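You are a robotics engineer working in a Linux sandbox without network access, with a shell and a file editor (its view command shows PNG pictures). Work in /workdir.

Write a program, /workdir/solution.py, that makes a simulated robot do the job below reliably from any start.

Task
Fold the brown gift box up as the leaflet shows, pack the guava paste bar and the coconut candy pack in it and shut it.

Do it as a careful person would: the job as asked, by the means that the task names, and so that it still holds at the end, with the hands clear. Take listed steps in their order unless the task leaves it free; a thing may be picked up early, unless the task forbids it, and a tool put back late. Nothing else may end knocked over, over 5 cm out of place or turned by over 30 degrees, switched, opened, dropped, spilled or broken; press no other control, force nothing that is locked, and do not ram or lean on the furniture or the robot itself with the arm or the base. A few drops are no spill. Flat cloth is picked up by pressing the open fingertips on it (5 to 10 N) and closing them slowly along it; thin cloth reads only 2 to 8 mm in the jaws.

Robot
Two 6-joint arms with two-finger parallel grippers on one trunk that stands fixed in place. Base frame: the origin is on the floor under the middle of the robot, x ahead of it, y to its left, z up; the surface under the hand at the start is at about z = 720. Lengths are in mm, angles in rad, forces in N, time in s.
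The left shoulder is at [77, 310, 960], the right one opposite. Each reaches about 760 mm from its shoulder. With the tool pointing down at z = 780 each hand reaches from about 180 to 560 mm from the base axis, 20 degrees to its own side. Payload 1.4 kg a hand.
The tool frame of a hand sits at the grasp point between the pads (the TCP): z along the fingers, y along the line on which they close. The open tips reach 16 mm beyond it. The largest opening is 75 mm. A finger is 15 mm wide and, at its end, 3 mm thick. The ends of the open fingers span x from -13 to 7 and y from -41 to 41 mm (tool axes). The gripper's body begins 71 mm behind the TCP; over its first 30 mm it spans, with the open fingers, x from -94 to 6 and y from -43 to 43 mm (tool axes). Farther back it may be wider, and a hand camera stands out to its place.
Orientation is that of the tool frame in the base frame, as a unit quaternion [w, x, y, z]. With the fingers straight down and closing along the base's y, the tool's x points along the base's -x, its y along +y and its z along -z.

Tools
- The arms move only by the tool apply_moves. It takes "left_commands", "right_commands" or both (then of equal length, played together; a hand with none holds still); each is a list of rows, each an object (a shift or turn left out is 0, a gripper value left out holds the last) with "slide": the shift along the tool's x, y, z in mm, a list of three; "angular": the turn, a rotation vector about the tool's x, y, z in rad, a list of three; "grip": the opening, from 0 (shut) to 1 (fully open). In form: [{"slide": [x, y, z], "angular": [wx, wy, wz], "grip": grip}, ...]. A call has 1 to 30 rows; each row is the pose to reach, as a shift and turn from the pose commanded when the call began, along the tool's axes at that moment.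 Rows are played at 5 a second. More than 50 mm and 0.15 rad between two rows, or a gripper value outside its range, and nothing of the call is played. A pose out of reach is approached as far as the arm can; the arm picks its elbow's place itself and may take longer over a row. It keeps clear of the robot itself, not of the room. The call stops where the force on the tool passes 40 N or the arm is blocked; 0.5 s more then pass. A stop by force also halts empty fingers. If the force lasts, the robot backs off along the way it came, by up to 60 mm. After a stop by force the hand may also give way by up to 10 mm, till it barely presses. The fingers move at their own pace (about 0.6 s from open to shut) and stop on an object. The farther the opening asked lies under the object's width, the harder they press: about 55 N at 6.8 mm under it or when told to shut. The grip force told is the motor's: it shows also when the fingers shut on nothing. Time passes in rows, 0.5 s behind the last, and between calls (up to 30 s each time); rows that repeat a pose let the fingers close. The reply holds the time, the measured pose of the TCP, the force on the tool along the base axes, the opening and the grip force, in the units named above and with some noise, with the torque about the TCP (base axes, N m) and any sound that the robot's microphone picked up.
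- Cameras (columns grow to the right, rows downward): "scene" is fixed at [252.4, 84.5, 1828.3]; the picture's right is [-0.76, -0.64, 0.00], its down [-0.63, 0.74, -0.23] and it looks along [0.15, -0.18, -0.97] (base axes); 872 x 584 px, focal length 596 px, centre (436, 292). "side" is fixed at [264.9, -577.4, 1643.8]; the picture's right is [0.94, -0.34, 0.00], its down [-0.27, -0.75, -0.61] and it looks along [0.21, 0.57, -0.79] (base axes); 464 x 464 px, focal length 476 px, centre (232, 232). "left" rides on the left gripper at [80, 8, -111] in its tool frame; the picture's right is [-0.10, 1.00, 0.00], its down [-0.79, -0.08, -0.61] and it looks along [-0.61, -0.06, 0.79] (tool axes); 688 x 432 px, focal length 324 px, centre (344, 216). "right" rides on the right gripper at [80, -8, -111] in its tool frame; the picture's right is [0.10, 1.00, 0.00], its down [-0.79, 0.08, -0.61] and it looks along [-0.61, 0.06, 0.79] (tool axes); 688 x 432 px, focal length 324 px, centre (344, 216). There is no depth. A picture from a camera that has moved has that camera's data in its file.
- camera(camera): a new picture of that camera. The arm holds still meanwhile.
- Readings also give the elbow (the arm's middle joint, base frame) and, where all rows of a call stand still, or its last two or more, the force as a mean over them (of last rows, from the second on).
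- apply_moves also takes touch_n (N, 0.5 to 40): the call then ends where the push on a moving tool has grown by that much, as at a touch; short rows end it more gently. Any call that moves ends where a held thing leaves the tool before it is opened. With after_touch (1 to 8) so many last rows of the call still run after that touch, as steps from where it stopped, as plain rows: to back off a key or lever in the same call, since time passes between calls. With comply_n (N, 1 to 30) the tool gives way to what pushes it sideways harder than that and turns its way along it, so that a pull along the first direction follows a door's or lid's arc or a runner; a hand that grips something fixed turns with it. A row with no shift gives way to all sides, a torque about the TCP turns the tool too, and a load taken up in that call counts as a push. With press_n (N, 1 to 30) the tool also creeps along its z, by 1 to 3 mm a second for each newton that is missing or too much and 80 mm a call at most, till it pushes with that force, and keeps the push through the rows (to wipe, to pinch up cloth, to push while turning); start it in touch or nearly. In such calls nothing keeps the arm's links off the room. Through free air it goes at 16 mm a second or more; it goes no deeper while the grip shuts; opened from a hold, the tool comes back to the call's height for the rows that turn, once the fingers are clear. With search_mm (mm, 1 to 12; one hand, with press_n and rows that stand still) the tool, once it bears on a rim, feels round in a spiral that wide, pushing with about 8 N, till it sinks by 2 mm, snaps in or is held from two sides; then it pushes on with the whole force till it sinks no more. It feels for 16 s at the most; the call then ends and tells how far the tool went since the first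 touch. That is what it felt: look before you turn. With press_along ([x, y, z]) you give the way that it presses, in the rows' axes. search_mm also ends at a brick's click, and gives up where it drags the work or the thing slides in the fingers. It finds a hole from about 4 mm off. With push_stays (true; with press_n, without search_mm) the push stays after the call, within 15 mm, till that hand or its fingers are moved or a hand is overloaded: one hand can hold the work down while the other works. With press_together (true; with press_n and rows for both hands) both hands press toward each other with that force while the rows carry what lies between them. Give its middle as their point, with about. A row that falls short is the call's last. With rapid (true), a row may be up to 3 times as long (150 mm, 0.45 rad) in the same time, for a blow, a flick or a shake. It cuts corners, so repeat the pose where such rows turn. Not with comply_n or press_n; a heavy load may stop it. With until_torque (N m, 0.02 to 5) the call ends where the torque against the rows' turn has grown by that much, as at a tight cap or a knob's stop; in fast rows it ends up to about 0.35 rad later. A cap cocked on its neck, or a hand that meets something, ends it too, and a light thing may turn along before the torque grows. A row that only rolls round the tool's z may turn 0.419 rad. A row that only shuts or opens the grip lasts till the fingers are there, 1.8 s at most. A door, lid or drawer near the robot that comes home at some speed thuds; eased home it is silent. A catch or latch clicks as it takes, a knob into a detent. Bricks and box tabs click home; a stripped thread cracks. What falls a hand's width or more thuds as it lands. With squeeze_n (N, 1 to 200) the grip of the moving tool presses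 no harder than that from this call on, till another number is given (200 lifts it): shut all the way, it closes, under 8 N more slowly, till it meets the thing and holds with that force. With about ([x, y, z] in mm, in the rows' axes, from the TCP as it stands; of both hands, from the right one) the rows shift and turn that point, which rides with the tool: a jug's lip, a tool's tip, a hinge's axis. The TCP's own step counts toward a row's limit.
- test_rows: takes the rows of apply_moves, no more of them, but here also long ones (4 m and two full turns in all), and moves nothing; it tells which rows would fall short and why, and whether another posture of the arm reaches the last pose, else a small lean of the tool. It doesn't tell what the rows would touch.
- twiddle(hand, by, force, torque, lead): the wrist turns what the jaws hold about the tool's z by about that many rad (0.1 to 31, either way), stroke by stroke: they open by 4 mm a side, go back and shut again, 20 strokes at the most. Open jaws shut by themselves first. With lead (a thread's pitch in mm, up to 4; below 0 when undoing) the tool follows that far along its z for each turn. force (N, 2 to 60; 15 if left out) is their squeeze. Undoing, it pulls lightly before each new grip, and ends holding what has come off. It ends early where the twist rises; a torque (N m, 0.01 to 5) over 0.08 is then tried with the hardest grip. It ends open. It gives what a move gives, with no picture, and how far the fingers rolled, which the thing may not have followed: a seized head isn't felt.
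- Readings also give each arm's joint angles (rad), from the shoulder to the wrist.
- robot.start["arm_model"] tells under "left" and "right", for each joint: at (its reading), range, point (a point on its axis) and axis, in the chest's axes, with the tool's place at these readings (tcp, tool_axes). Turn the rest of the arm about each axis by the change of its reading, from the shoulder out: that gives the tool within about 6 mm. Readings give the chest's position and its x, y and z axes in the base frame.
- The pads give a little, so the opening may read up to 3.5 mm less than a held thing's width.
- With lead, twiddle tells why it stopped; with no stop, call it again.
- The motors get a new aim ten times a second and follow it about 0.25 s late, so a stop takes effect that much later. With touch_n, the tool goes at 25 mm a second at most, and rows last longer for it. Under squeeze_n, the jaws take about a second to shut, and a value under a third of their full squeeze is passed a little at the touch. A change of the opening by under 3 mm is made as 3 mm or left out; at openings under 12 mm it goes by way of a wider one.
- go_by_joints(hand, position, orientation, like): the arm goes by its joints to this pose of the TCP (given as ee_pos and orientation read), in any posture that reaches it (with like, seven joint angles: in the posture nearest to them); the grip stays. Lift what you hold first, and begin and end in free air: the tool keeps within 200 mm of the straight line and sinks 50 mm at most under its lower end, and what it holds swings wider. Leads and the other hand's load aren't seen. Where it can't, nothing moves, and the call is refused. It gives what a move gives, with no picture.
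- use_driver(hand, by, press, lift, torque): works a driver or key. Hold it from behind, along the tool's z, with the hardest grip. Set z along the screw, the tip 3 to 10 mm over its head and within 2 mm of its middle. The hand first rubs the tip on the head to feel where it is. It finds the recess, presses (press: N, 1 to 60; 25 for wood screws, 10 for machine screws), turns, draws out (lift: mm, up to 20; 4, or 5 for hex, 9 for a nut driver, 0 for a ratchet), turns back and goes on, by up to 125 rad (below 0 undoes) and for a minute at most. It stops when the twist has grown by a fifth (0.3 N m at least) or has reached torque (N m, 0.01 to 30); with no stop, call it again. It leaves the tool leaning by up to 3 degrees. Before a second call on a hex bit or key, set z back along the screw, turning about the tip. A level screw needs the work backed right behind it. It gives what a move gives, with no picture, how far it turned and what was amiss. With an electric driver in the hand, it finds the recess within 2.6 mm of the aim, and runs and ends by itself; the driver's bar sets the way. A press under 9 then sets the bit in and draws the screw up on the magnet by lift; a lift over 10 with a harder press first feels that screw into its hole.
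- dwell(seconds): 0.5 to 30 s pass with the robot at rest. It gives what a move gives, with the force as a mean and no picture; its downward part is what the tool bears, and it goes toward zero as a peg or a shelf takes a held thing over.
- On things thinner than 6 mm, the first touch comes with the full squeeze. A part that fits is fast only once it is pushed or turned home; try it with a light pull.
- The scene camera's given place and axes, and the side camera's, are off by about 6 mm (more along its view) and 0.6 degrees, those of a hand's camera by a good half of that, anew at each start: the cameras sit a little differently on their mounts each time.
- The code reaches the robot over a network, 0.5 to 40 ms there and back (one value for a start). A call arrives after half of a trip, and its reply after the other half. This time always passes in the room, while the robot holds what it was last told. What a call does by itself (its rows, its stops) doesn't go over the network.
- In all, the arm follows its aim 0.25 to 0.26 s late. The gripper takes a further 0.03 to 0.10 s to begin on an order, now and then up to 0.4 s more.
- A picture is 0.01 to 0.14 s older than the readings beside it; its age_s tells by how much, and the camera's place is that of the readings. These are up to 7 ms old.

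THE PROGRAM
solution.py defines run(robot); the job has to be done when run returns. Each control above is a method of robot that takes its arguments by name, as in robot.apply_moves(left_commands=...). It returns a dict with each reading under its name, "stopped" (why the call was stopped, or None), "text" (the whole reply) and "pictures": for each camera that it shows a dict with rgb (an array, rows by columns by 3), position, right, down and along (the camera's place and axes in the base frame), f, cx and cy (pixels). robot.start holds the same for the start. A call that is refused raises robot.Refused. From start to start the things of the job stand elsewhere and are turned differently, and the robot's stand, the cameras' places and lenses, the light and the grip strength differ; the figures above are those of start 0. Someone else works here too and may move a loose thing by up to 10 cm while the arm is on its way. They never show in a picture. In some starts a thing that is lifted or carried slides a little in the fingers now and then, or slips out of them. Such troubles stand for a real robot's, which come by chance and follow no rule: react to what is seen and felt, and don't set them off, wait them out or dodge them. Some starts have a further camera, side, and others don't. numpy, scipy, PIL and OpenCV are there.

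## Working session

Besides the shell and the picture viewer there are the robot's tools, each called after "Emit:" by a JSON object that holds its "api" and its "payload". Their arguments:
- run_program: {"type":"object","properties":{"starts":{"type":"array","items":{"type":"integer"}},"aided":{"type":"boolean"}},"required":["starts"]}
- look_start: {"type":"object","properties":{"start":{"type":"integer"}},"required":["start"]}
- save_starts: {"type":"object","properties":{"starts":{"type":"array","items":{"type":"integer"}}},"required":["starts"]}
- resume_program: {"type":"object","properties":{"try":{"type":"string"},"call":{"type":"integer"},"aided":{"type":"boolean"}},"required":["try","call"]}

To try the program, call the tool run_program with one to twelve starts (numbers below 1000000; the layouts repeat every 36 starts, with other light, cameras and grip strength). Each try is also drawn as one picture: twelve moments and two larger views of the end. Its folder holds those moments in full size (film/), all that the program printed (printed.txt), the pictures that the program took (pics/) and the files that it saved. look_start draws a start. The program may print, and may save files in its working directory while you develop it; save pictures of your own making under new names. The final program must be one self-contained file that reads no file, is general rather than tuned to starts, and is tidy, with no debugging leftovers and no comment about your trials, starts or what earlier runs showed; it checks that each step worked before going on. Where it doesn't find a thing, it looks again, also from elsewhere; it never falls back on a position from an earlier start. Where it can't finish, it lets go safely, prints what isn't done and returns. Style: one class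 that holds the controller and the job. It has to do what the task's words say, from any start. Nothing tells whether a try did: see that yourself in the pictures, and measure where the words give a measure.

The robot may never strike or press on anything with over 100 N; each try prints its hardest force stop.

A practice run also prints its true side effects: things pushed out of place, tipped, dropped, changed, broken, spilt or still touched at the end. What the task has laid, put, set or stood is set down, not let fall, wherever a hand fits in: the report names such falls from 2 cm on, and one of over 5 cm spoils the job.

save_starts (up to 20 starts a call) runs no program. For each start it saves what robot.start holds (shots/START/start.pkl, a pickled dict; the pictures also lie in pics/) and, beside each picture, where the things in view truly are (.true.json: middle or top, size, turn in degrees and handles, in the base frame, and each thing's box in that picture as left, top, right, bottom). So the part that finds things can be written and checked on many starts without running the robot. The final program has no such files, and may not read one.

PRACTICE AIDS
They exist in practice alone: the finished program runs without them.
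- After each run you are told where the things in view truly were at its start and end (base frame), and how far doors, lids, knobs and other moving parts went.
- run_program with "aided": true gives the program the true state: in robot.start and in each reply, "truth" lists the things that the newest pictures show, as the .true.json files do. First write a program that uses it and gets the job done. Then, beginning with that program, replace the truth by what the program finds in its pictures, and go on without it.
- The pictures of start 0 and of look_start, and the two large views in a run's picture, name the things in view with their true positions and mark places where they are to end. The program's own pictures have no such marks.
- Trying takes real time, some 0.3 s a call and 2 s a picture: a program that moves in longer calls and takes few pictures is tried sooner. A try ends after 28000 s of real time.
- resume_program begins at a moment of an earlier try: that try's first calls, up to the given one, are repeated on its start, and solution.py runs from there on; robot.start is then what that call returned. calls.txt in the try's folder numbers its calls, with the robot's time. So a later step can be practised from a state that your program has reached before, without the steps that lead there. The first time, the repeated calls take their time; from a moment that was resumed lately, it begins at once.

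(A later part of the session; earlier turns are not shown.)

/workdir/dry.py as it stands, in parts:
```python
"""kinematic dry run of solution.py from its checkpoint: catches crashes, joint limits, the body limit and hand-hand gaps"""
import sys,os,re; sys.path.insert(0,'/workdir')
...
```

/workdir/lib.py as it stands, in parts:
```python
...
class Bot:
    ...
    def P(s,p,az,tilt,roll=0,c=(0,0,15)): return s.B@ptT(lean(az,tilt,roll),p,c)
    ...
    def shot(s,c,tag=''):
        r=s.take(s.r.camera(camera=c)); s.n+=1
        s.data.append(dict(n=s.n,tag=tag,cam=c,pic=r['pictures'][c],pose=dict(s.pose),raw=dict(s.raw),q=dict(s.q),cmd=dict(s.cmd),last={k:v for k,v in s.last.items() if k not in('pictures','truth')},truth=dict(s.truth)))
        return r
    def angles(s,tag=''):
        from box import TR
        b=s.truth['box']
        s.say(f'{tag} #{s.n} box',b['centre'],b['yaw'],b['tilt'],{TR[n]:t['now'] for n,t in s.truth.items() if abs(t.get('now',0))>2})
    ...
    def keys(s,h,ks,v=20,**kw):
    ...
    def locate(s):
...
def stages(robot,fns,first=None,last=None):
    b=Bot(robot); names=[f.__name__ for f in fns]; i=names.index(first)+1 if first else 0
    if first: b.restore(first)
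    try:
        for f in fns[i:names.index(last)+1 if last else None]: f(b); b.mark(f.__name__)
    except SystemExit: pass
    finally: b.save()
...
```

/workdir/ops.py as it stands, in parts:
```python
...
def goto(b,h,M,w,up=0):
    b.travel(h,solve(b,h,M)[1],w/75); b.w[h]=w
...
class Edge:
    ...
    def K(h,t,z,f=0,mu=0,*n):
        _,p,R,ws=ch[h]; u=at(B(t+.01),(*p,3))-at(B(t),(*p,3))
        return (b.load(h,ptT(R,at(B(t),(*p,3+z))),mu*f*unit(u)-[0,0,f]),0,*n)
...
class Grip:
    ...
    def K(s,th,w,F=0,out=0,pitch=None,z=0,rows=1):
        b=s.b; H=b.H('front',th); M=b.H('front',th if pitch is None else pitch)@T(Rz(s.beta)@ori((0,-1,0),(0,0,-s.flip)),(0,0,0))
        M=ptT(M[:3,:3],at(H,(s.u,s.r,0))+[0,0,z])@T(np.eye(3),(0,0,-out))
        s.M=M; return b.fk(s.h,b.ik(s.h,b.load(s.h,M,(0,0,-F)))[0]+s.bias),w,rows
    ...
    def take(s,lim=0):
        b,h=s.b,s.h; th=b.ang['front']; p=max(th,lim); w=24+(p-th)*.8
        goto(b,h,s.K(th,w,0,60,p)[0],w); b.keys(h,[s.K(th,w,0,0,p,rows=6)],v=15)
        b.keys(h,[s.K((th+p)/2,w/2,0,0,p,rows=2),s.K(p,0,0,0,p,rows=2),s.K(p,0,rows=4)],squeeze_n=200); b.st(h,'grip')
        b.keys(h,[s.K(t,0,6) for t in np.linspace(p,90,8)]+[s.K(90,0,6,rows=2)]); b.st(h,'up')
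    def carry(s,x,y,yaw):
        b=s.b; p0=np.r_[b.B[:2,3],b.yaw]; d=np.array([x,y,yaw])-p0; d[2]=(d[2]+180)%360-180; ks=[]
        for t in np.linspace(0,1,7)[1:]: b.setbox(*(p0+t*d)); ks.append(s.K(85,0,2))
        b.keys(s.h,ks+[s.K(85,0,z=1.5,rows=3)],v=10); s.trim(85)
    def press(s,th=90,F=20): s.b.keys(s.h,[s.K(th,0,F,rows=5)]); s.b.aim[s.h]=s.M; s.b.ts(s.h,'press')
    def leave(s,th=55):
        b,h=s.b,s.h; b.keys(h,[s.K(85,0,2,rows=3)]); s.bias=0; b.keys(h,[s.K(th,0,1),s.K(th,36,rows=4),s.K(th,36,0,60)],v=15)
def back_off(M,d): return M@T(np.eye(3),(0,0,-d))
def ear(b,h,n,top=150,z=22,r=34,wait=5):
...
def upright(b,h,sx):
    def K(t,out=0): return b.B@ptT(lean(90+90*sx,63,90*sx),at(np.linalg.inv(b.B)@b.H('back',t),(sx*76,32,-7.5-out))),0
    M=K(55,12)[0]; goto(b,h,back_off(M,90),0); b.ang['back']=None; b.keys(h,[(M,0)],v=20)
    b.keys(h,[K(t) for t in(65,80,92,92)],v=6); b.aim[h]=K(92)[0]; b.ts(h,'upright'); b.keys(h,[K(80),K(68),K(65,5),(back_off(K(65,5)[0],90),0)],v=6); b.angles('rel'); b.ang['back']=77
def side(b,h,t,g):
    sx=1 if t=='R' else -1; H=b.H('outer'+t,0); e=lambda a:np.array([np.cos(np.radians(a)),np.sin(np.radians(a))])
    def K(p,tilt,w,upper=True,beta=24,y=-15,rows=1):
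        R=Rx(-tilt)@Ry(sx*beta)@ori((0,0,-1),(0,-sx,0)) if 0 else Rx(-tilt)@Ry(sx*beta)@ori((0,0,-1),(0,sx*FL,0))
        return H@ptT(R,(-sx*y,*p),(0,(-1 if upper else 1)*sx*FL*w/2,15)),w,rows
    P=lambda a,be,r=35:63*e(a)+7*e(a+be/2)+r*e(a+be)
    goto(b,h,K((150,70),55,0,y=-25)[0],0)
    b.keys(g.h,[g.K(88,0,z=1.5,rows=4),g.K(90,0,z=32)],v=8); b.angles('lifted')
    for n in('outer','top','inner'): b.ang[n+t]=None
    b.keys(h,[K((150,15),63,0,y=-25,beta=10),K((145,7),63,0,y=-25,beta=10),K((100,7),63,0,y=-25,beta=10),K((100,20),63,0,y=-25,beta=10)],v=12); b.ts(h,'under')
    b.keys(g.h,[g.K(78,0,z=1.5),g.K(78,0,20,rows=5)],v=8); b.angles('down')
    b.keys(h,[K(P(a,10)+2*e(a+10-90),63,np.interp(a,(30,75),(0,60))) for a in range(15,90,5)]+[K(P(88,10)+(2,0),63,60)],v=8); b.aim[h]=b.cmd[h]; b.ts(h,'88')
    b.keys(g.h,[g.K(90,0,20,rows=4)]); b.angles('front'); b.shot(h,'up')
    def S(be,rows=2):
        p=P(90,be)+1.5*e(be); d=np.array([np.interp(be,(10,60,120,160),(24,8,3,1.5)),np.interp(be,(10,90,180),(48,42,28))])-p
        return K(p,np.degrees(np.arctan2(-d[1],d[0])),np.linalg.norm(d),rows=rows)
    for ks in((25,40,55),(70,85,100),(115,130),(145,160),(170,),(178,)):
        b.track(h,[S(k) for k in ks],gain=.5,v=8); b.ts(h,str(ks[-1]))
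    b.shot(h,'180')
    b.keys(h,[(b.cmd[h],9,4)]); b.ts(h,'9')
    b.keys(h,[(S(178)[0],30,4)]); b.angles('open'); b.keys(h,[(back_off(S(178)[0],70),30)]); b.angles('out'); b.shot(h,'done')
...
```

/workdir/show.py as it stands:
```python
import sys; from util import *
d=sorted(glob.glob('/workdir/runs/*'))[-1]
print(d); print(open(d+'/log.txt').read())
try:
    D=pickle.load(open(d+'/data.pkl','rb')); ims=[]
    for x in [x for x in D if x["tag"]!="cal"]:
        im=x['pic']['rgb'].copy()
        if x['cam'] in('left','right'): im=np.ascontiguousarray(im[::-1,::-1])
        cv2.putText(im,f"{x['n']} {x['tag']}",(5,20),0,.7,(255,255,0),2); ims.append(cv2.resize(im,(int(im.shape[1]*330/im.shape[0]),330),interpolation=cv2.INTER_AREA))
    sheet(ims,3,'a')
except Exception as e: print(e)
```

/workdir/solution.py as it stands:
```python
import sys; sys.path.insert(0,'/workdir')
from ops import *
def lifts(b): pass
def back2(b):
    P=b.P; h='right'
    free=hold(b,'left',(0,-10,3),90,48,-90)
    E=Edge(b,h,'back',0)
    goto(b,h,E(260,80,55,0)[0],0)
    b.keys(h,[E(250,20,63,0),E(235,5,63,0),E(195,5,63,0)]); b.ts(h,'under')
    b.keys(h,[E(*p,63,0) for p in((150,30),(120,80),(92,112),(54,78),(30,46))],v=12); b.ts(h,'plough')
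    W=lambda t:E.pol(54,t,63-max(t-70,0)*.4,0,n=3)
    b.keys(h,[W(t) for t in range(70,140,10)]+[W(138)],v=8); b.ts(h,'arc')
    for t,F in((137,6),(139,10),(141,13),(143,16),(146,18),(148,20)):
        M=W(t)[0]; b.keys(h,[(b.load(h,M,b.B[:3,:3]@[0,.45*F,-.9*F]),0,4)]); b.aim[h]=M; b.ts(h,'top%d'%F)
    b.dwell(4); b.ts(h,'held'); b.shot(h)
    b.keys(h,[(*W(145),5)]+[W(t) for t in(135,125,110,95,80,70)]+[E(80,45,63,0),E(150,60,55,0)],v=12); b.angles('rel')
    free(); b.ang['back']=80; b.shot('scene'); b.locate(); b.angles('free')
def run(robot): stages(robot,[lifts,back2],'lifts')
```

Emit:
{"api": "resume_program", "payload": {"try": "032_start15", "call": 47, "aided": true}}

```text
start 15: the program ran to its end; ended at 142 s after 18 calls; force stops 0; side effects: none; picture: runs/044_start15/film.png
truly, at the start (base frame, mm): brown gift box middle [361.0, -76.0, 721.0], turned -96.0 degrees; guava paste bar middle [310.0, 324.0, 730.0], turned -55.0 degrees; brown gift box inside top [365.0, -77.0, 723.0], turned -96.0 degrees; coconut candy pack middle [317.0, -425.0, 729.0], turned -29.0 degrees; brown gift box left wall top middle [378.0, 78.0, 721.0], turned to -0.0 degrees (shut 90.0, open 0.0); brown gift box left front ear middle [292.0, 40.0, 721.0], turned to -0.0 degrees (shut 90.0, open 0.0); brown gift box left inner wall middle [382.0, 111.0, 721.0], turned to -0.0 degrees (shut 90.0, open 0.0); brown gift box left outer wall middle [374.0, 43.0, 721.0], turned to -0.0 degrees (shut 90.0, open 0.0); brown gift box right outer wall middle [347.0, -195.0, 721.0], turned to -0.0 degrees (shut 90.0, open 0.0); brown gift box right wall top middle [343.0, -230.0, 721.0], turned to -0.0 degrees (shut 90.0, open 0.0); brown gift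 box right inner wall middle [340.0, -264.0, 721.0], turned to -0.0 degrees (shut 90.0, open 0.0); brown gift box left back ear middle [454.0, 22.0, 721.0], turned to 0.0 degrees (shut 90.0, open 0.0); brown gift box right front ear middle [268.0, -174.0, 721.0], turned to -0.0 degrees (shut 90.0, open 0.0); brown gift box right back ear middle [430.0, -192.0, 721.0], turned to 0.0 degrees (shut 90.0, open 0.0); brown gift box front wall middle [279.0, -67.0, 721.0], turned to 0.0 degrees (shut 90.0, open 0.0); brown gift box back wall middle [443.0, -85.0, 721.0], turned to -0.0 degrees (shut 90.0, open 0.0)
truly, at the end (base frame, mm): brown gift box middle [386.0, 8.0, 721.0], turned -177.0 degrees; guava paste bar middle [310.0, 324.0, 730.0], turned -55.0 degrees; brown gift box inside top [386.0, 4.0, 723.0], turned -177.0 degrees; coconut candy pack middle [317.0, -425.0, 729.0], turned -29.0 degrees; brown gift box front wall middle [381.0, 88.0, 735.0], turned to 24.8 degrees (shut 90.0, open 0.0); brown gift box lid middle [392.0, -89.0, 825.0], turned to 0.4 degrees (shut 90.0, open 0.0); brown gift box right front ear middle [274.0, 81.0, 734.0], turned to 0.0 degrees (shut 90.0, open 0.0); brown gift box left front ear middle [489.0, 93.0, 734.0], turned to 0.0 degrees (shut 90.0, open 0.0); brown gift box tuck flap middle [393.0, -111.0, 898.0], turned to 21.1 degrees (shut 90.0, open 0.0); brown gift box back wall middle [390.0, -56.0, 750.0], turned to 65.7 degrees (shut 90.0, open 0.0); brown gift box right lid wing middle [292.0, -95.0, 824.0], turned to 0.1 degrees (shut 90.0, open 0.0); brown gift box left lid wing middle [492.0, -83.0, 824.0], turned to 0.1 degrees (shut 90.0, open 0.0); brown gift box right outer wall middle [266.0, 1.0, 722.0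], turned to 0.0 degrees (shut 90.0, open 0.0); brown gift box right back ear middle [282.0, -62.0, 749.0], turned to 0.0 degrees (shut 90.0, open 0.0); brown gift box left outer wall middle [506.0, 15.0, 722.0], turned to 0.0 degrees (shut 90.0, open 0.0); brown gift box left back ear middle [497.0, -49.0, 749.0], turned to 0.0 degrees (shut 90.0, open 0.0)
truly, parts that move: brown gift box left wall top turns from 90 (shut) to 0 (open) degrees: -0 at the start, -0 to -0 on the way, -0 at the end; brown gift box left front ear turns from 90 (shut) to 0 (open) degrees: -0 at the start, -0 to -0 on the way, 0 at the end; brown gift box left inner wall turns from 90 (shut) to 0 (open) degrees: -0 at the start, -0 to -0 on the way, -0 at the end; brown gift box left outer wall turns from 90 (shut) to 0 (open) degrees: -0 at the start, -0 to -0 on the way, 0 at the end; brown gift box right outer wall turns from 90 (shut) to 0 (open) degrees: -0 at the start, -0 to 0.1 on the way, 0 at the end; brown gift box right wall top turns from 90 (shut) to 0 (open) degrees: -0 at the start, -0 to -0 on the way, -0 at the end; brown gift box right inner wall turns from 90 (shut) to 0 (open) degrees: -0 at the start, -0 to -0 on the way, -0 at the end; brown gift box left back ear turns from 90 (shut) to 0 (open) degrees: 0 at the start, 0 to 0 on the way, 0 at the end
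```

```bash
cd /workdir; python3 show.py | cut -c1-190
```

```text
/workdir/runs/044_start15
hold #50 left pt [  2.1 -13.6   0.3] off aim [-34.4  54.4  72.1] push [ -0.    1.3 -20. ] w 0.0
      #50 box [386.0, 7.0, 721.0] -177.0 0 {'front': 24.8, 'tuck': 20.0}
under #52 right pt [  1.1 247.3   4.6] off aim [ 1.1  0.8 -1.9] push [-0.4 -0.1  0.1] w 0.0
      #52 box [386.0, 7.0, 721.0] -177.0 0 {'front': 24.8, 'tuck': 20.2}
plough #53 right pt [-4.5 91.2 48.2] off aim [-4.6  9.7  0.7] push [-0.9 -7.4 -2. ] w 0.0
      #53 box [386.0, 7.0, 721.0] -177.0 0 {'front': 24.8, 'back': 50.5, 'tuck': 21.1}
arc #54 right pt [-2.8 12.5 49.1] off aim [-2.8 -0.9  9.3] push [ 0.4 -1.4 -3.2] w 0.0
      #54 box [386.0, 7.0, 721.0] -177.0 0 {'front': 24.8, 'back': 129.9, 'tuck': 21.1}
top6 #55 right pt [ 0.5 29.3 29.6] off aim [  0.5  15.2 -10.9] push [ 0.6 -0.4 -4.2] w 0.0
      #55 box [386.0, 7.0, 721.0] -177.0 0 {'front': 24.8, 'back': 130.8, 'tuck': 21.1}
top10 #56 right pt [ 6.8 52.4 10.2] off aim [  6.8  39.7 -29. ] push [ 0.9 -2.1 -5.2] w 0.0
      #56 box [386.0, 7.0, 721.0] -177.0 0 {'front': 24.8, 'back': 94.1, 'tuck': 21.1}
top13 #57 right pt [14.  56.7  0.1] off aim [ 14.   45.3 -37.8] push [ 0.8  0.4 -4.8] w 0.0
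      #57 box [386.0, 7.0, 721.0] -177.0 0 {'front': 24.8, 'back': 88.2, 'tuck': 21.1}
top16 #58 right pt [14.5 57.8 -0.6] off aim [ 14.4  47.6 -37. ] push [ 0.9  1.3 -8.2] w 0.0
      #58 box [386.0, 7.0, 721.0] -177.0 0 {'front': 24.8, 'back': 89.2, 'tuck': 21.1}
top18 #59 right pt [14.6 57.9 -0.9] off aim [ 14.6  49.5 -35.1] push [  1.2   2.2 -11. ] w 0.0
      #59 box [386.0, 7.0, 721.0] -177.0 0 {'front': 24.8, 'back': 90.2, 'tuck': 21.1}
top20 #60 right pt [14.8 59.1 -1.5] off aim [ 14.8  51.8 -34.2] push [  1.3   2.4 -13.5] w 0.0
      #60 box [386.0, 7.0, 721.0] -177.0 0 {'front': 24.8, 'back': 92.0, 'tuck': 21.1}
held #61 right pt [14.7 59.1 -1.4] off aim [ 14.7  51.8 -34.1] push [  1.3   2.4 -13.6] w 0.0
      #61 box [386.0, 7.0, 721.0] -177.0 0 {'front': 24.8, 'back': 92.0, 'tuck': 21.1}
rel #63 box [386.0, 8.0, 721.0] -177.0 0 {'front': 24.8, 'back': 65.7, 'tuck': 21.1}
free #65 box [386.0, 8.0, 721.0] -177.0 0 {'front': 24.8, 'back': 65.7, 'tuck': 21.1}
== mark back2 call 65
```

```bash
cd /workdir; python3 - <<'E'
s=open('solution.py').read()
s=s.replace("90,48,-90)","90,48,-90,F=26)").replace("63-max(t-70,0)*.4","63-max(t-70,0)*.3")
s=s.replace("[0,.45*F,-.9*F]","[0,F*np.sin(np.radians(175-t)),-F*np.cos(np.radians(175-t))]").replace("((137,6),(139,10),(141,13),(143,16),(146,18),(148,20))","((135,5),(137,8),(139,11),(141,14),(143,16),(146,18),(148,20))")
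open('solution.py','w').write(s)
E
python3 dry.py 2>&1| cut -c1-200 | tail -3
```

```text
call 62 ['back2:16', 'keys:122'] right near lid -0 .. right near lid -0 1
call 63 ['back2:17', '<lambda>:25', 'keys:122'] left near table -43 .. left near front -2 4
mark back2
```

Emit:
{"api": "resume_program", "payload": {"try": "032_start15", "call": 47, "aided": true}}

```text
start 15: the program ran to its end; ended at 145 s after 19 calls; force stops 0; side effects: none; picture: runs/045_start15/film.png
truly, at the start (base frame, mm): brown gift box middle [361.0, -76.0, 721.0], turned -96.0 degrees; guava paste bar middle [310.0, 324.0, 730.0], turned -55.0 degrees; brown gift box inside top [365.0, -77.0, 723.0], turned -96.0 degrees; coconut candy pack middle [317.0, -425.0, 729.0], turned -29.0 degrees; brown gift box left wall top middle [378.0, 78.0, 721.0], turned to -0.0 degrees (shut 90.0, open 0.0); brown gift box left front ear middle [292.0, 40.0, 721.0], turned to -0.0 degrees (shut 90.0, open 0.0); brown gift box left inner wall middle [382.0, 111.0, 721.0], turned to -0.0 degrees (shut 90.0, open 0.0); brown gift box left outer wall middle [374.0, 43.0, 721.0], turned to -0.0 degrees (shut 90.0, open 0.0); brown gift box right outer wall middle [347.0, -195.0, 721.0], turned to -0.0 degrees (shut 90.0, open 0.0); brown gift box right wall top middle [343.0, -230.0, 721.0], turned to -0.0 degrees (shut 90.0, open 0.0); brown gift box right inner wall middle [340.0, -264.0, 721.0], turned to -0.0 degrees (shut 90.0, open 0.0); brown gift box left back ear middle [454.0, 22.0, 721.0], turned to 0.0 degrees (shut 90.0, open 0.0); brown gift box right front ear middle [268.0, -174.0, 721.0], turned to -0.0 degrees (shut 90.0, open 0.0); brown gift box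 right back ear middle [430.0, -192.0, 721.0], turned to 0.0 degrees (shut 90.0, open 0.0); brown gift box front wall middle [279.0, -67.0, 721.0], turned to 0.0 degrees (shut 90.0, open 0.0); brown gift box back wall middle [443.0, -85.0, 721.0], turned to -0.0 degrees (shut 90.0, open 0.0)
truly, at the end (base frame, mm): brown gift box middle [386.0, 8.0, 721.0], turned -177.0 degrees; guava paste bar middle [310.0, 324.0, 730.0], turned -55.0 degrees; brown gift box inside top [386.0, 4.0, 723.0], turned -177.0 degrees; coconut candy pack middle [317.0, -425.0, 729.0], turned -29.0 degrees; brown gift box front wall middle [381.0, 87.0, 735.0], turned to 24.8 degrees (shut 90.0, open 0.0); brown gift box lid middle [392.0, -90.0, 825.0], turned to 0.4 degrees (shut 90.0, open 0.0); brown gift box right front ear middle [274.0, 80.0, 734.0], turned to 0.0 degrees (shut 90.0, open 0.0); brown gift box left front ear middle [488.0, 93.0, 734.0], turned to 0.0 degrees (shut 90.0, open 0.0); brown gift box tuck flap middle [393.0, -111.0, 898.0], turned to 21.0 degrees (shut 90.0, open 0.0); brown gift box back wall middle [390.0, -57.0, 750.0], turned to 65.9 degrees (shut 90.0, open 0.0); brown gift box right lid wing middle [292.0, -96.0, 825.0], turned to 0.1 degrees (shut 90.0, open 0.0); brown gift box left lid wing middle [492.0, -83.0, 825.0], turned to 0.1 degrees (shut 90.0, open 0.0); brown gift box right back ear middle [282.0, -63.0, 749.0], turned to 0.0 degrees (shut 90.0, open 0.0); brown gift box right outer wall middle [266.0, 0.0, 722.0], turned to 0.1 degrees (shut 90.0, open 0.0); brown gift box left outer wall middle [506.0, 15.0, 722.0], turned to 0.0 degrees (shut 90.0, open 0.0); brown gift box left back ear middle [497.0, -50.0, 749.0], turned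 to 0.0 degrees (shut 90.0, open 0.0)
truly, parts that move: brown gift box left wall top turns from 90 (shut) to 0 (open) degrees: -0 at the start, -0 to -0 on the way, -0 at the end; brown gift box left front ear turns from 90 (shut) to 0 (open) degrees: -0 at the start, -0 to -0 on the way, 0 at the end; brown gift box left inner wall turns from 90 (shut) to 0 (open) degrees: -0 at the start, -0 to -0 on the way, -0 at the end; brown gift box left outer wall turns from 90 (shut) to 0 (open) degrees: -0 at the start, -0 to -0 on the way, 0 at the end; brown gift box right outer wall turns from 90 (shut) to 0 (open) degrees: -0 at the start, -0 to 0.1 on the way, 0.1 at the end; brown gift box right wall top turns from 90 (shut) to 0 (open) degrees: -0 at the start, -0 to -0 on the way, -0 at the end; brown gift box right inner wall turns from 90 (shut) to 0 (open) degrees: -0 at the start, -0 to -0 on the way, -0 at the end; brown gift box left back ear turns from 90 (shut) to 0 (open) degrees: 0 at the start, 0 to 0 on the way, 0 at the end
```

```bash
cd /workdir; python3 show.py | cut -c1-190 | tail -22
```

```text
arc #54 right pt [-2.3 12.2 48.5] off aim [-2.3 -1.2  8.7] push [ 0.2 -1.3 -2.8] w 0.0
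      #54 box [386.0, 7.0, 721.0] -177.0 0 {'front': 24.8, 'back': 130.4, 'tuck': 21.1}
top5 #55 right pt [-0.  28.  33.6] off aim [-0.  12.6 -8.2] push [ 0.3 -0.4 -3.7] w 0.0
      #55 box [386.0, 7.0, 721.0] -177.0 0 {'front': 24.8, 'back': 128.7, 'tuck': 21.1}
top8 #56 right pt [ 2.6 40.2 20.6] off aim [  2.6  26.2 -19.9] push [ 0.6 -1.4 -4.6] w 0.0
      #56 box [386.0, 7.0, 721.0] -177.0 0 {'front': 24.8, 'back': 124.0, 'tuck': 21.1}
top11 #57 right pt [11.7 55.2  1.2] off aim [ 11.7  42.5 -38. ] push [ 0.5 -0.8 -3.4] w 0.0
      #57 box [386.0, 7.0, 721.0] -177.0 0 {'front': 24.8, 'back': 80.6, 'tuck': 21.1}
top14 #58 right pt [11.9 55.9  0.1] off aim [ 11.9  44.5 -37.7] push [ 0.8  0.1 -6.6] w 0.0
      #58 box [386.0, 7.0, 721.0] -177.0 0 {'front': 24.8, 'back': 81.1, 'tuck': 21.1}
top16 #59 right pt [12.2 56.8 -0.6] off aim [ 12.2  46.6 -37. ] push [ 0.9  0.4 -9.3] w 0.0
      #59 box [386.0, 7.0, 721.0] -177.0 0 {'front': 24.8, 'back': 81.8, 'tuck': 21.1}
top18 #60 right pt [12.5 56.6 -1.2] off aim [ 12.5  48.2 -35.4] push [  0.9   0.  -12.8] w 0.0
      #60 box [386.0, 7.0, 721.0] -177.0 0 {'front': 24.8, 'back': 82.8, 'tuck': 21.1}
top20 #61 right pt [12.9 56.4 -1.4] off aim [ 12.9  49.1 -34.1] push [  1.2   0.4 -15.5] w 0.0
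      #61 box [386.0, 7.0, 721.0] -177.0 0 {'front': 24.8, 'back': 83.3, 'tuck': 21.1}
held #62 right pt [13.2 56.5 -1.5] off aim [ 13.1  49.2 -34.2] push [  1.2   0.4 -15.5] w 0.0
      #62 box [386.0, 7.0, 721.0] -177.0 0 {'front': 24.8, 'back': 83.3, 'tuck': 21.1}
rel #64 box [386.0, 8.0, 721.0] -177.0 0 {'front': 24.8, 'back': 65.9, 'tuck': 21.0}
free #66 box [386.0, 8.0, 721.0] -177.0 0 {'front': 24.8, 'back': 65.9, 'tuck': 21.0}
== mark back2 call 66
```

```bash
cd /workdir; sed -i 's/\[0,F\*np.sin/[0,-F*np.sin/; s/175-t/168-t/g' solution.py; python3 dry.py 2>&1| cut -c1-200 | tail -3
```

```text
call 52 ['back2:9', 'keys:122'] right near table 2 .. right near table 2 1
call 63 ['back2:17', '<lambda>:25', 'keys:122'] left near table -43 .. left near front -2 4
mark back2
```

Emit:
{"api": "resume_program", "payload": {"try": "032_start15", "call": 47, "aided": true}}

```text
start 15: the program ran to its end; ended at 144 s after 19 calls; force stops 0; side effects: none; picture: runs/046_start15/film.png
truly, at the start (base frame, mm): brown gift box middle [361.0, -76.0, 721.0], turned -96.0 degrees; guava paste bar middle [310.0, 324.0, 730.0], turned -55.0 degrees; brown gift box inside top [365.0, -77.0, 723.0], turned -96.0 degrees; coconut candy pack middle [317.0, -425.0, 729.0], turned -29.0 degrees; brown gift box left wall top middle [378.0, 78.0, 721.0], turned to -0.0 degrees (shut 90.0, open 0.0); brown gift box left front ear middle [292.0, 40.0, 721.0], turned to -0.0 degrees (shut 90.0, open 0.0); brown gift box left inner wall middle [382.0, 111.0, 721.0], turned to -0.0 degrees (shut 90.0, open 0.0); brown gift box left outer wall middle [374.0, 43.0, 721.0], turned to -0.0 degrees (shut 90.0, open 0.0); brown gift box right outer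 wall middle [347.0, -195.0, 721.0], turned to -0.0 degrees (shut 90.0, open 0.0); brown gift box right wall top middle [343.0, -230.0, 721.0], turned to -0.0 degrees (shut 90.0, open 0.0); brown gift box right inner wall middle [340.0, -264.0, 721.0], turned to -0.0 degrees (shut 90.0, open 0.0); brown gift box left back ear middle [454.0, 22.0, 721.0], turned to 0.0 degrees (shut 90.0, open 0.0); brown gift box right front ear middle [268.0, -174.0, 721.0], turned to -0.0 degrees (shut 90.0, open 0.0); brown gift box right back ear middle [430.0, -192.0, 721.0], turned to 0.0 degrees (shut 90.0, open 0.0); brown gift box front wall middle [279.0, -67.0, 721.0], turned to 0.0 degrees (shut 90.0, open 0.0); brown gift box back wall middle [443.0, -85.0, 721.0], turned to -0.0 degrees (shut 90.0, open 0.0)
truly, at the end (base frame, mm): brown gift box middle [386.0, 7.0, 721.0], turned -177.0 degrees; guava paste bar middle [310.0, 324.0, 730.0], turned -55.0 degrees; brown gift box inside top [386.0, 3.0, 723.0], turned -177.0 degrees; coconut candy pack middle [317.0, -425.0, 729.0], turned -29.0 degrees; brown gift box front wall middle [381.0, 87.0, 735.0], turned to 24.8 degrees (shut 90.0, open 0.0); brown gift box right front ear middle [274.0, 80.0, 734.0], turned to 0.0 degrees (shut 90.0, open 0.0); brown gift box left front ear middle [488.0, 93.0, 734.0], turned to 0.0 degrees (shut 90.0, open 0.0); brown gift box lid middle [389.0, -54.0, 834.0], turned to -0.5 degrees (shut 90.0, open 0.0); brown gift box back wall middle [389.0, -47.0, 753.0], turned to 85.3 degrees (shut 90.0, open 0.0); brown gift box right lid wing middle [289.0, -60.0, 834.0], turned to 0.1 degrees (shut 90.0, open 0.0); brown gift box right outer wall middle [266.0, 0.0, 722.0], turned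 to 0.0 degrees (shut 90.0, open 0.0); brown gift box left outer wall middle [506.0, 15.0, 722.0], turned to 0.0 degrees (shut 90.0, open 0.0); brown gift box left lid wing middle [489.0, -48.0, 834.0], turned to -1.4 degrees (shut 90.0, open 0.0); brown gift box right back ear middle [282.0, -57.0, 751.0], turned to -10.4 degrees (shut 90.0, open 0.0); brown gift box left back ear middle [496.0, -44.0, 751.0], turned to -10.4 degrees (shut 90.0, open 0.0); brown gift box tuck flap middle [389.0, -52.0, 911.0], turned to 17.5 degrees (shut 90.0, open 0.0)
truly, parts that move: brown gift box left wall top turns from 90 (shut) to 0 (open) degrees: -0 at the start, -0 to -0 on the way, -0 at the end; brown gift box left front ear turns from 90 (shut) to 0 (open) degrees: -0 at the start, -0 to -0 on the way, 0 at the end; brown gift box left inner wall turns from 90 (shut) to 0 (open) degrees: -0 at the start, -0 to -0 on the way, -0 at the end; brown gift box left outer wall turns from 90 (shut) to 0 (open) degrees: -0 at the start, -0 to -0 on the way, 0 at the end; brown gift box right outer wall turns from 90 (shut) to 0 (open) degrees: -0 at the start, -0 to 0.1 on the way, 0 at the end; brown gift box right wall top turns from 90 (shut) to 0 (open) degrees: -0 at the start, -0 to -0 on the way, -0 at the end; brown gift box right inner wall turns from 90 (shut) to 0 (open) degrees: -0 at the start, -0 to -0 on the way, -0 at the end; brown gift box left back ear turns from 90 (shut) to 0 (open) degrees: 0 at the start, -24.1 to 0 on the way, -10.4 at the end
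```

```bash
cd /workdir; python3 show.py | cut -c1-190 | tail -22
```

```text
arc #54 right pt [-2.7 12.  48.4] off aim [-2.7 -1.4  8.6] push [ 0.3 -1.1 -2.5] w 0.0
      #54 box [386.0, 7.0, 721.0] -177.0 0 {'front': 24.8, 'back': 130.7, 'tuck': 21.2}
top5 #55 right pt [-1.9 11.7 43.4] off aim [-1.9 -3.7  1.6] push [ 0.4 -1.3 -3.6] w 0.0
      #55 box [386.0, 7.0, 721.0] -177.0 0 {'front': 24.8, 'back': 134.3, 'tuck': 21.2}
top8 #56 right pt [-1.6 10.3 41.2] off aim [-1.6 -3.8  0.7] push [ 0.5 -2.2 -5.8] w 0.0
      #56 box [386.0, 7.0, 721.0] -177.0 0 {'bearL': -3.0, 'bearR': -3.0, 'front': 24.8, 'back': 136.3, 'tuck': 20.1}
top11 #57 right pt [-1.6  9.  39. ] off aim [-1.6 -3.7 -0.1] push [ 0.3 -3.7 -8.4] w 0.0
      #57 box [386.0, 7.0, 721.0] -177.0 0 {'bearL': -6.8, 'bearR': -6.8, 'front': 24.8, 'back': 138.3, 'lid': -3.2, 'tuck': 18.5}
top14 #58 right pt [-1.3  7.2 36.7] off aim [-1.3 -4.2 -1.1] push [  0.5  -4.  -10.6] w 0.0
      #58 box [386.0, 7.0, 721.0] -177.0 0 {'bearL': -11.8, 'bearR': -11.8, 'front': 24.8, 'back': 140.7, 'lid': -6.6, 'tuck': 17.5}
top16 #59 right pt [-1.2  6.7 35.1] off aim [-1.2 -3.5 -1.3] push [  0.4  -4.6 -12.8] w 0.0
      #59 box [386.0, 7.0, 721.0] -177.0 0 {'bearL': -15.0, 'bearR': -15.0, 'front': 24.8, 'back': 142.1, 'lid': -8.9, 'tuck': 17.5}
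top18 #60 right pt [-0.7  5.7 33.8] off aim [-0.7 -2.7 -0.4] push [  0.4  -5.1 -15.5] w 0.0
      #60 box [386.0, 7.0, 721.0] -177.0 0 {'bearL': -18.9, 'bearR': -18.9, 'front': 24.8, 'back': 143.6, 'lid': -11.3, 'tuck': 17.5, 'wingL': -2.4}
top20 #61 right pt [-0.3  4.9 31.7] off aim [-0.3 -2.4 -0.9] push [  0.2  -5.6 -17.6] w 0.0
      #61 box [386.0, 7.0, 721.0] -177.0 0 {'bearL': -23.0, 'bearR': -23.0, 'front': 24.8, 'back': 145.0, 'lid': -13.6, 'tuck': 17.5, 'wingL': -3.1}
held #62 right pt [-0.2  4.8 31.7] off aim [-0.2 -2.5 -0.9] push [  0.2  -5.5 -17.6] w 0.0
      #62 box [386.0, 7.0, 721.0] -177.0 0 {'bearL': -24.1, 'bearR': -24.1, 'front': 24.8, 'back': 145.2, 'lid': -13.7, 'tuck': 17.5, 'wingL': -3.2}
rel #64 box [386.0, 7.0, 721.0] -177.0 0 {'bearL': -10.4, 'bearR': -10.4, 'front': 24.8, 'back': 85.3, 'tuck': 17.5}
free #66 box [386.0, 7.0, 721.0] -177.0 0 {'bearL': -10.4, 'bearR': -10.4, 'front': 24.8, 'back': 85.3, 'tuck': 17.5}
== mark back2 call 66
```

```bash
cd /workdir; python3 - <<'E'
s=open('ops.py').read()
i=s.index("    b.keys(h,[K(P(a,10)+2*e(a+10-90)"); j=s.index("    def S(be,rows=2)")
s=s[:i]+'''    U=lambda a,w=0:K(P(a,10)+2*e(a+10-90),63,w)
    b.keys(h,[U(a) for a in list(range(15,55,5))+[40,30,20,12]]+[K((160,25),60,0),K((160,90),55,0)],v=10); b.angles('pre'); b.keys(g.h,[g.K(90,0,20,rows=4)])
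    upright(b,h,sx)
    goto(b,h,K((160,90),55,0)[0],0); b.keys(h,[K((160,25),60,0),U(10)],v=15)
    b.keys(h,[U(a,np.interp(a,(30,75),(0,60))) for a in range(15,90,5)]+[K(P(88,10)+(2,0),63,60)],v=8); b.aim[h]=b.cmd[h]; b.ts(h,'88')
'''+s[j:]
s=s.replace("(145,160),(170,),(178,))","(145,),(160,),(170,),(178,))")
s=s.replace("b.keys(h,[K(80),K(68),K(65,5),(back_off(K(65,5)[0],90),0)],v=6); b.angles('rel'); b.ang['back']=77","b.keys(h,[K(80),K(68),K(65,5),(back_off(K(65,5)[0],90),0)],v=8); b.angles('rel'); b.ang['back']=85")
open('ops.py','w').write(s)
E
cat > solution.py <<'E'
import sys; sys.path.insert(0,'/workdir')
from ops import *
def back2(b): pass
def turn2(b):
    g=Grip(b,'left',20,1,-5); g.take(); g.carry(445,0,238); g.leave(); b.shot('scene','cal'); b.locate(); b.angles('left')
    g=Grip(b,'left',50,-1,-26); g.take(60); g.carry(430,0,270); g.press(); b.shot('scene','cal'); b.locate()
def ears2(b):
    ear(b,'right','bearR'); b.shot('scene','cal'); b.locate(); ear(b,'right','fearR'); b.shot('scene'); b.locate()
def lock2(b):
    g=Grip(b,'left',50,-1,-26); side(b,'right','R',g); b.shot('scene'); b.locate()
def run(robot): stages(robot,[back2,turn2,ears2,lock2],'back2')
E
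python3 dry.py 2>&1| cut -c1-200 | tail -13
```

```text
call 70 ['turn2:5', 'take:125', 'keys:122'] left near table -3 .. left near table -1 2
mark turn2
mark ears2
call 103 ['lock2:10', 'side:163', 'upright:148', 'keys:122'] right near wingR 2 .. right near wingR 2 1
call 104 ['lock2:10', 'side:163', 'upright:149', 'keys:122'] right near wingR 0 .. right near wingR -4 4
call 105 ['lock2:10', 'side:163', 'upright:149', 'keys:122'] right near wingR -7 .. right near wingR 3 2
mark lock2
```

Emit:
{"api": "resume_program", "payload": {"try": "046_start15", "call": 113, "aided": true}}

```text
refused: call: 1 to 66 in that try
```

Emit:
{"api": "resume_program", "payload": {"try": "046_start15", "call": 66, "aided": true}}

```text
start 15: the program ran to its end; ended at 281 s after 67 calls; force stops 0; side effects: sweets box front is still touched; picture: runs/047_start15/film.png
truly, at the start (base frame, mm): brown gift box middle [361.0, -76.0, 721.0], turned -96.0 degrees; guava paste bar middle [310.0, 324.0, 730.0], turned -55.0 degrees; brown gift box inside top [365.0, -77.0, 723.0], turned -96.0 degrees; coconut candy pack middle [317.0, -425.0, 729.0], turned -29.0 degrees; brown gift box left wall top middle [378.0, 78.0, 721.0], turned to -0.0 degrees (shut 90.0, open 0.0); brown gift box left front ear middle [292.0, 40.0, 721.0], turned to -0.0 degrees (shut 90.0, open 0.0); brown gift box left inner wall middle [382.0, 111.0, 721.0], turned to -0.0 degrees (shut 90.0, open 0.0); brown gift box left outer wall middle [374.0, 43.0, 721.0], turned to -0.0 degrees (shut 90.0, open 0.0); brown gift box right outer wall middle [347.0, -195.0, 721.0], turned to -0.0 degrees (shut 90.0, open 0.0); brown gift box right wall top middle [343.0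, -230.0, 721.0], turned to -0.0 degrees (shut 90.0, open 0.0); brown gift box right inner wall middle [340.0, -264.0, 721.0], turned to -0.0 degrees (shut 90.0, open 0.0); brown gift box left back ear middle [454.0, 22.0, 721.0], turned to 0.0 degrees (shut 90.0, open 0.0); brown gift box right front ear middle [268.0, -174.0, 721.0], turned to -0.0 degrees (shut 90.0, open 0.0); brown gift box right back ear middle [430.0, -192.0, 721.0], turned to 0.0 degrees (shut 90.0, open 0.0); brown gift box front wall middle [279.0, -67.0, 721.0], turned to 0.0 degrees (shut 90.0, open 0.0); brown gift box back wall middle [443.0, -85.0, 721.0], turned to -0.0 degrees (shut 90.0, open 0.0)
truly, at the end (base frame, mm): brown gift box middle [431.0, 5.0, 722.0], turned -88.0 degrees; guava paste bar middle [310.0, 324.0, 730.0], turned -55.0 degrees; brown gift box inside top [435.0, 5.0, 723.0], turned -88.0 degrees; coconut candy pack middle [317.0, -425.0, 729.0], turned -29.0 degrees; brown gift box left front ear middle [376.0, 111.0, 752.0], turned to 0.0 degrees (shut 90.0, open 0.0); brown gift box right inner wall middle [434.0, -97.0, 796.0], turned to 34.7 degrees (shut 90.0, open 0.0); brown gift box front wall middle [379.0, 3.0, 753.0], turned to 89.3 degrees (shut 90.0, open 0.0); brown gift box right front ear middle [404.0, -82.0, 752.0], turned to 88.6 degrees (shut 90.0, open 0.0); brown gift box right wall top middle [434.0, -122.0, 774.0], turned to 55.6 degrees (shut 90.0, open 0.0); brown gift box left outer wall middle [427.0, 124.0, 722.0], turned to 0.1 degrees (shut 90.0, open 0.0); brown gift box right outer wall middle [434.0, -104.0, 746.0], turned to 51.4 degrees (shut 90.0, open 0.0); brown gift box right back ear middle [465.0, -82.0, 753.0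], turned to 83.9 degrees (shut 90.0, open 0.0); brown gift box right lid wing middle [494.0, -94.0, 834.0], turned to 0.1 degrees (shut 90.0, open 0.0); brown gift box left wall top middle [426.0, 159.0, 722.0], turned to 0.0 degrees (shut 90.0, open 0.0); brown gift box left back ear middle [485.0, 113.0, 751.0], turned to -9.3 degrees (shut 90.0, open 0.0); brown gift box back wall middle [485.0, 6.0, 753.0], turned to 85.4 degrees (shut 90.0, open 0.0)
truly, parts that move: brown gift box left wall top turns from 90 (shut) to 0 (open) degrees: -0 at the start, -0 to -0 on the way, 0 at the end; brown gift box left front ear turns from 90 (shut) to 0 (open) degrees: -0 at the start, -0 to -0 on the way, 0 at the end; brown gift box left inner wall turns from 90 (shut) to 0 (open) degrees: -0 at the start, -0 to -0 on the way, -0 at the end; brown gift box left outer wall turns from 90 (shut) to 0 (open) degrees: -0 at the start, -0 to 0.4 on the way, 0.1 at the end; brown gift box right outer wall turns from 90 (shut) to 0 (open) degrees: -0 at the start, -0 to 90.4 on the way, 51.4 at the end; brown gift box right wall top turns from 90 (shut) to 0 (open) degrees: -0 at the start, -0 to 97.7 on the way, 55.6 at the end; brown gift box right inner wall turns from 90 (shut) to 0 (open) degrees: -0 at the start, -0 to 66.1 on the way, 34.7 at the end; brown gift box left back ear turns from 90 (shut) to 0 (open) degrees: 0 at the start, -24.1 to 0 on the way, -9.3 at the end
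```

```bash
cd /workdir; python3 show.py | cut -c1-190 | grep -v -E "^(grip|up|trim|at|135|held) #"
```

```text
/workdir/runs/047_start15
      #69 box [386.0, 7.0, 722.0] -176.0 0 {'bearL': -10.4, 'bearR': -10.4, 'front': 23.6, 'back': 84.2, 'tuck': 17.5}
      #70 box [386.0, 8.0, 721.0] -177.0 0 {'bearL': -10.4, 'bearR': -10.4, 'front': 88.0, 'back': 83.5, 'tuck': 17.5}
      #72 box [452.0, -1.0, 722.0] -122.0 0 {'bearL': -10.4, 'bearR': -10.4, 'front': 82.7, 'back': 81.5, 'tuck': 17.5}
      #73 box [448.0, 1.0, 722.0] -122.0 0 {'bearL': -10.4, 'bearR': -10.4, 'front': 83.6, 'back': 81.4, 'tuck': 17.5}
left #76 box [451.0, -2.0, 721.0] -122.0 0 {'bearL': -10.4, 'bearR': -10.4, 'front': 45.4, 'back': 80.7, 'tuck': 17.5}
      #79 box [456.0, -4.0, 723.0] -122.0 1 {'bearL': -10.4, 'bearR': -10.4, 'front': 57.3, 'back': 79.0, 'tuck': 17.5}
      #80 box [452.0, -2.0, 722.0] -122.0 0 {'bearL': -10.4, 'bearR': -10.4, 'front': 89.1, 'back': 79.1, 'tuck': 17.5}
      #82 box [438.0, -1.0, 723.0] -90.0 2 {'bearL': -10.4, 'bearR': -10.4, 'front': 80.9, 'back': 77.2, 'tuck': 17.5}
      #83 box [433.0, 0.0, 723.0] -90.0 1 {'bearL': -10.4, 'bearR': -10.4, 'front': 82.7, 'back': 77.2, 'tuck': 17.5}
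press #84 left pt [-53.1 -57.8  40.9] off aim [-3.1 -6.3 -2.6] push [  0.   -1.6 -19.5] w 2.5
      #84 box [429.0, 1.0, 721.0] -89.0 0 {'bearL': -10.4, 'bearR': -10.4, 'front': 88.7, 'back': 77.3, 'tuck': 17.5}
== mark turn2 call 85
      #87 box [429.0, 1.0, 721.0] -89.0 0 {'bearL': -10.4, 'bearR': -10.4, 'front': 89.1, 'back': 77.3, 'tuck': 17.5}
      #88 box [429.0, 1.0, 722.0] -89.0 0 {'bearL': -10.4, 'bearR': 126.2, 'front': 89.2, 'back': 80.6, 'tuck': 17.5}
      #91 box [429.0, 1.0, 721.0] -89.0 0 {'bearL': -10.4, 'bearR': 143.7, 'front': 89.2, 'back': 73.5, 'tuck': 17.5}
rel #92 box [429.0, 1.0, 722.0] -89.0 0 {'bearL': -10.4, 'bearR': 83.9, 'front': 89.2, 'back': 73.5, 'tuck': 17.5}
      #95 box [429.0, 1.0, 721.0] -89.0 0 {'bearL': -10.4, 'bearR': 83.9, 'front': 89.2, 'back': 73.5, 'tuck': 17.5}
      #96 box [429.0, 2.0, 722.0] -89.0 0 {'bearL': -10.4, 'fearR': 131.6, 'bearR': 83.9, 'front': 89.4, 'back': 73.5, 'tuck': 17.5}
      #99 box [429.0, 2.0, 722.0] -89.0 0 {'bearL': -10.4, 'fearR': 150.9, 'bearR': 83.9, 'front': 89.3, 'back': 73.5, 'tuck': 17.5}
rel #100 box [429.0, 2.0, 722.0] -89.0 0 {'bearL': -10.4, 'fearR': 88.6, 'bearR': 83.9, 'front': 89.3, 'back': 73.5, 'tuck': 17.5}
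== mark ears2 call 101
lifted #103 box [431.0, 0.0, 737.0] -89.0 18 {'bearL': -9.4, 'fearR': 88.6, 'bearR': 83.9, 'front': 70.8, 'back': 73.6, 'tuck': 17.5}
under #104 right pt [192.1 -22.4  18.4] off aim [133.5   7.3  -3.7] push [-1.3 -0.3  0. ] w 0.0
      #104 box [430.0, 6.0, 737.0] -89.0 17 {'outerR': 5.3, 'topR': 2.7, 'innerR': 2.3, 'bearL': -9.3, 'fearR': 88.5, 'bearR': 83.8, 'front': 72.2, 'back': 73.7, 'tuck': 17.5}
down #105 box [431.0, 5.0, 722.0] -88.0 0 {'outerR': 10.3, 'topR': 6.0, 'innerR': 5.3, 'bearL': -9.3, 'fearR': 88.5, 'bearR': 83.8, 'front': 77.1, 'back': 74.0, 'tuck': 17.5}
pre #107 box [431.0, 5.0, 722.0] -88.0 0 {'outerR': 17.3, 'bearL': -9.3, 'fearR': 88.5, 'bearR': 83.8, 'front': 76.9, 'back': 74.0, 'tuck': 17.5}
upright #111 right pt [77.1 62.5 30.2] off aim [ 1.1  4.6 -3.6] push [ 1.  -1.6  0.7] w 0.0
      #111 box [431.0, 5.0, 722.0] -88.0 1 {'outerR': 16.7, 'bearL': -9.3, 'fearR': 88.5, 'bearR': 83.8, 'front': 90.0, 'back': 91.5, 'tuck': 17.5}
rel #112 box [431.0, 4.0, 721.0] -88.0 0 {'outerR': 16.6, 'bearL': -9.3, 'fearR': 88.5, 'bearR': 83.8, 'front': 89.1, 'back': 85.6, 'tuck': 17.5}
88 #115 right pt [101.8 -13.8  80.6] off aim [1.2 1.2 1.2] push [-1.4  0.5 -0.2] w 60.0
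      #115 box [431.0, 4.0, 721.0] -88.0 0 {'outerR': 87.1, 'topR': 5.5, 'innerR': 4.4, 'bearL': -9.3, 'fearR': 89.2, 'bearR': 89.0, 'front': 89.2, 'back': 84.4, 'tuck': 17.5}
55 #118 right pt [ 79.4 -14.9  68.9] off aim [ 2.1  0.1 -0.2] push [-2.5  0.9 -1.8] w 61.0
      #118 box [431.0, 4.0, 721.0] -88.0 0 {'outerR': 90.4, 'topR': 38.0, 'innerR': 12.5, 'bearL': -9.3, 'fearR': 90.1, 'bearR': 90.1, 'front': 89.2, 'back': 84.4, 'tuck': 17.5}
100 #121 right pt [ 68.8 -14.5  56.5] off aim [-1.5  0.5  3.3] push [-0.5  0.6 -2.2] w 49.8
      #121 box [431.0, 5.0, 721.0] -88.0 0 {'outerR': 90.4, 'topR': 80.9, 'innerR': 9.8, 'bearL': -9.3, 'fearR': 90.0, 'bearR': 90.0, 'front': 89.2, 'back': 84.4, 'tuck': 17.5}
130 #123 right pt [ 68.9 -13.4  48.8] off aim [-3.4  1.6  7.1] push [-0.7  1.9 -5.4] w 37.8
      #123 box [431.0, 5.0, 721.0] -88.0 0 {'outerR': 90.4, 'topR': 96.0, 'innerR': 18.2, 'bearL': -9.3, 'fearR': 90.0, 'bearR': 90.1, 'front': 89.2, 'back': 85.0, 'tuck': 17.5}
145 #124 right pt [ 72.8 -10.6  42.4] off aim [-2.2  4.4  5.5] push [-0.6  1.5 -5. ] w 29.5
      #124 box [431.0, 5.0, 721.0] -88.0 0 {'outerR': 90.3, 'topR': 97.5, 'innerR': 40.0, 'bearL': -9.3, 'fearR': 89.8, 'bearR': 89.9, 'front': 89.2, 'back': 85.3, 'tuck': 17.5}
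160 #125 right pt [ 75.8 -10.3  38.9] off aim [-2.8  4.7  5.9] push [ 0.1  0.9 -4.6] w 22.0
      #125 box [431.0, 5.0, 721.0] -88.0 0 {'outerR': 90.3, 'topR': 97.7, 'innerR': 56.2, 'bearL': -9.3, 'fearR': 89.8, 'bearR': 89.8, 'front': 89.2, 'back': 85.5, 'tuck': 17.5}
170 #126 right pt [ 77.2 -10.9  38.5] off aim [-4.3  4.1  7.5] push [ 0.6  1.5 -5.5] w 17.8
      #126 box [431.0, 5.0, 721.0] -88.0 0 {'outerR': 89.6, 'topR': 97.6, 'innerR': 63.1, 'bearL': -9.3, 'fearR': 89.5, 'bearR': 89.4, 'front': 89.2, 'back': 85.7, 'tuck': 17.5}
178 #127 right pt [ 77.6 -10.8  38.4] off aim [-6.3  4.2  8.6] push [ 0.7  2.3 -6.8] w 17.0
      #127 box [431.0, 5.0, 721.0] -88.0 0 {'outerR': 89.6, 'topR': 96.0, 'innerR': 65.4, 'bearL': -9.3, 'fearR': 89.4, 'bearR': 89.4, 'front': 89.2, 'back': 85.7, 'tuck': 17.5}
9 #129 right pt [ 77.9 -10.6  38.3] off aim [-6.   4.4  8.5] push [ 0.7  2.2 -6.7] w 17.0
      #129 box [431.0, 5.0, 721.0] -88.0 0 {'outerR': 89.4, 'topR': 95.7, 'innerR': 66.1, 'bearL': -9.3, 'fearR': 89.4, 'bearR': 89.4, 'front': 89.2, 'back': 85.7, 'tuck': 17.5}
open #130 box [431.0, 5.0, 721.0] -88.0 0 {'outerR': 88.7, 'topR': 94.9, 'innerR': 55.0, 'bearL': -9.3, 'fearR': 89.4, 'bearR': 89.3, 'front': 89.2, 'back': 85.7, 'tuck': 17.5}
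out #131 box [431.0, 5.0, 722.0] -88.0 0 {'outerR': 51.4, 'topR': 55.7, 'innerR': 34.7, 'bearL': -9.3, 'fearR': 88.6, 'bearR': 83.9, 'front': 89.3, 'back': 85.4, 'tuck': 17.5}
== mark lock2 call 133
```

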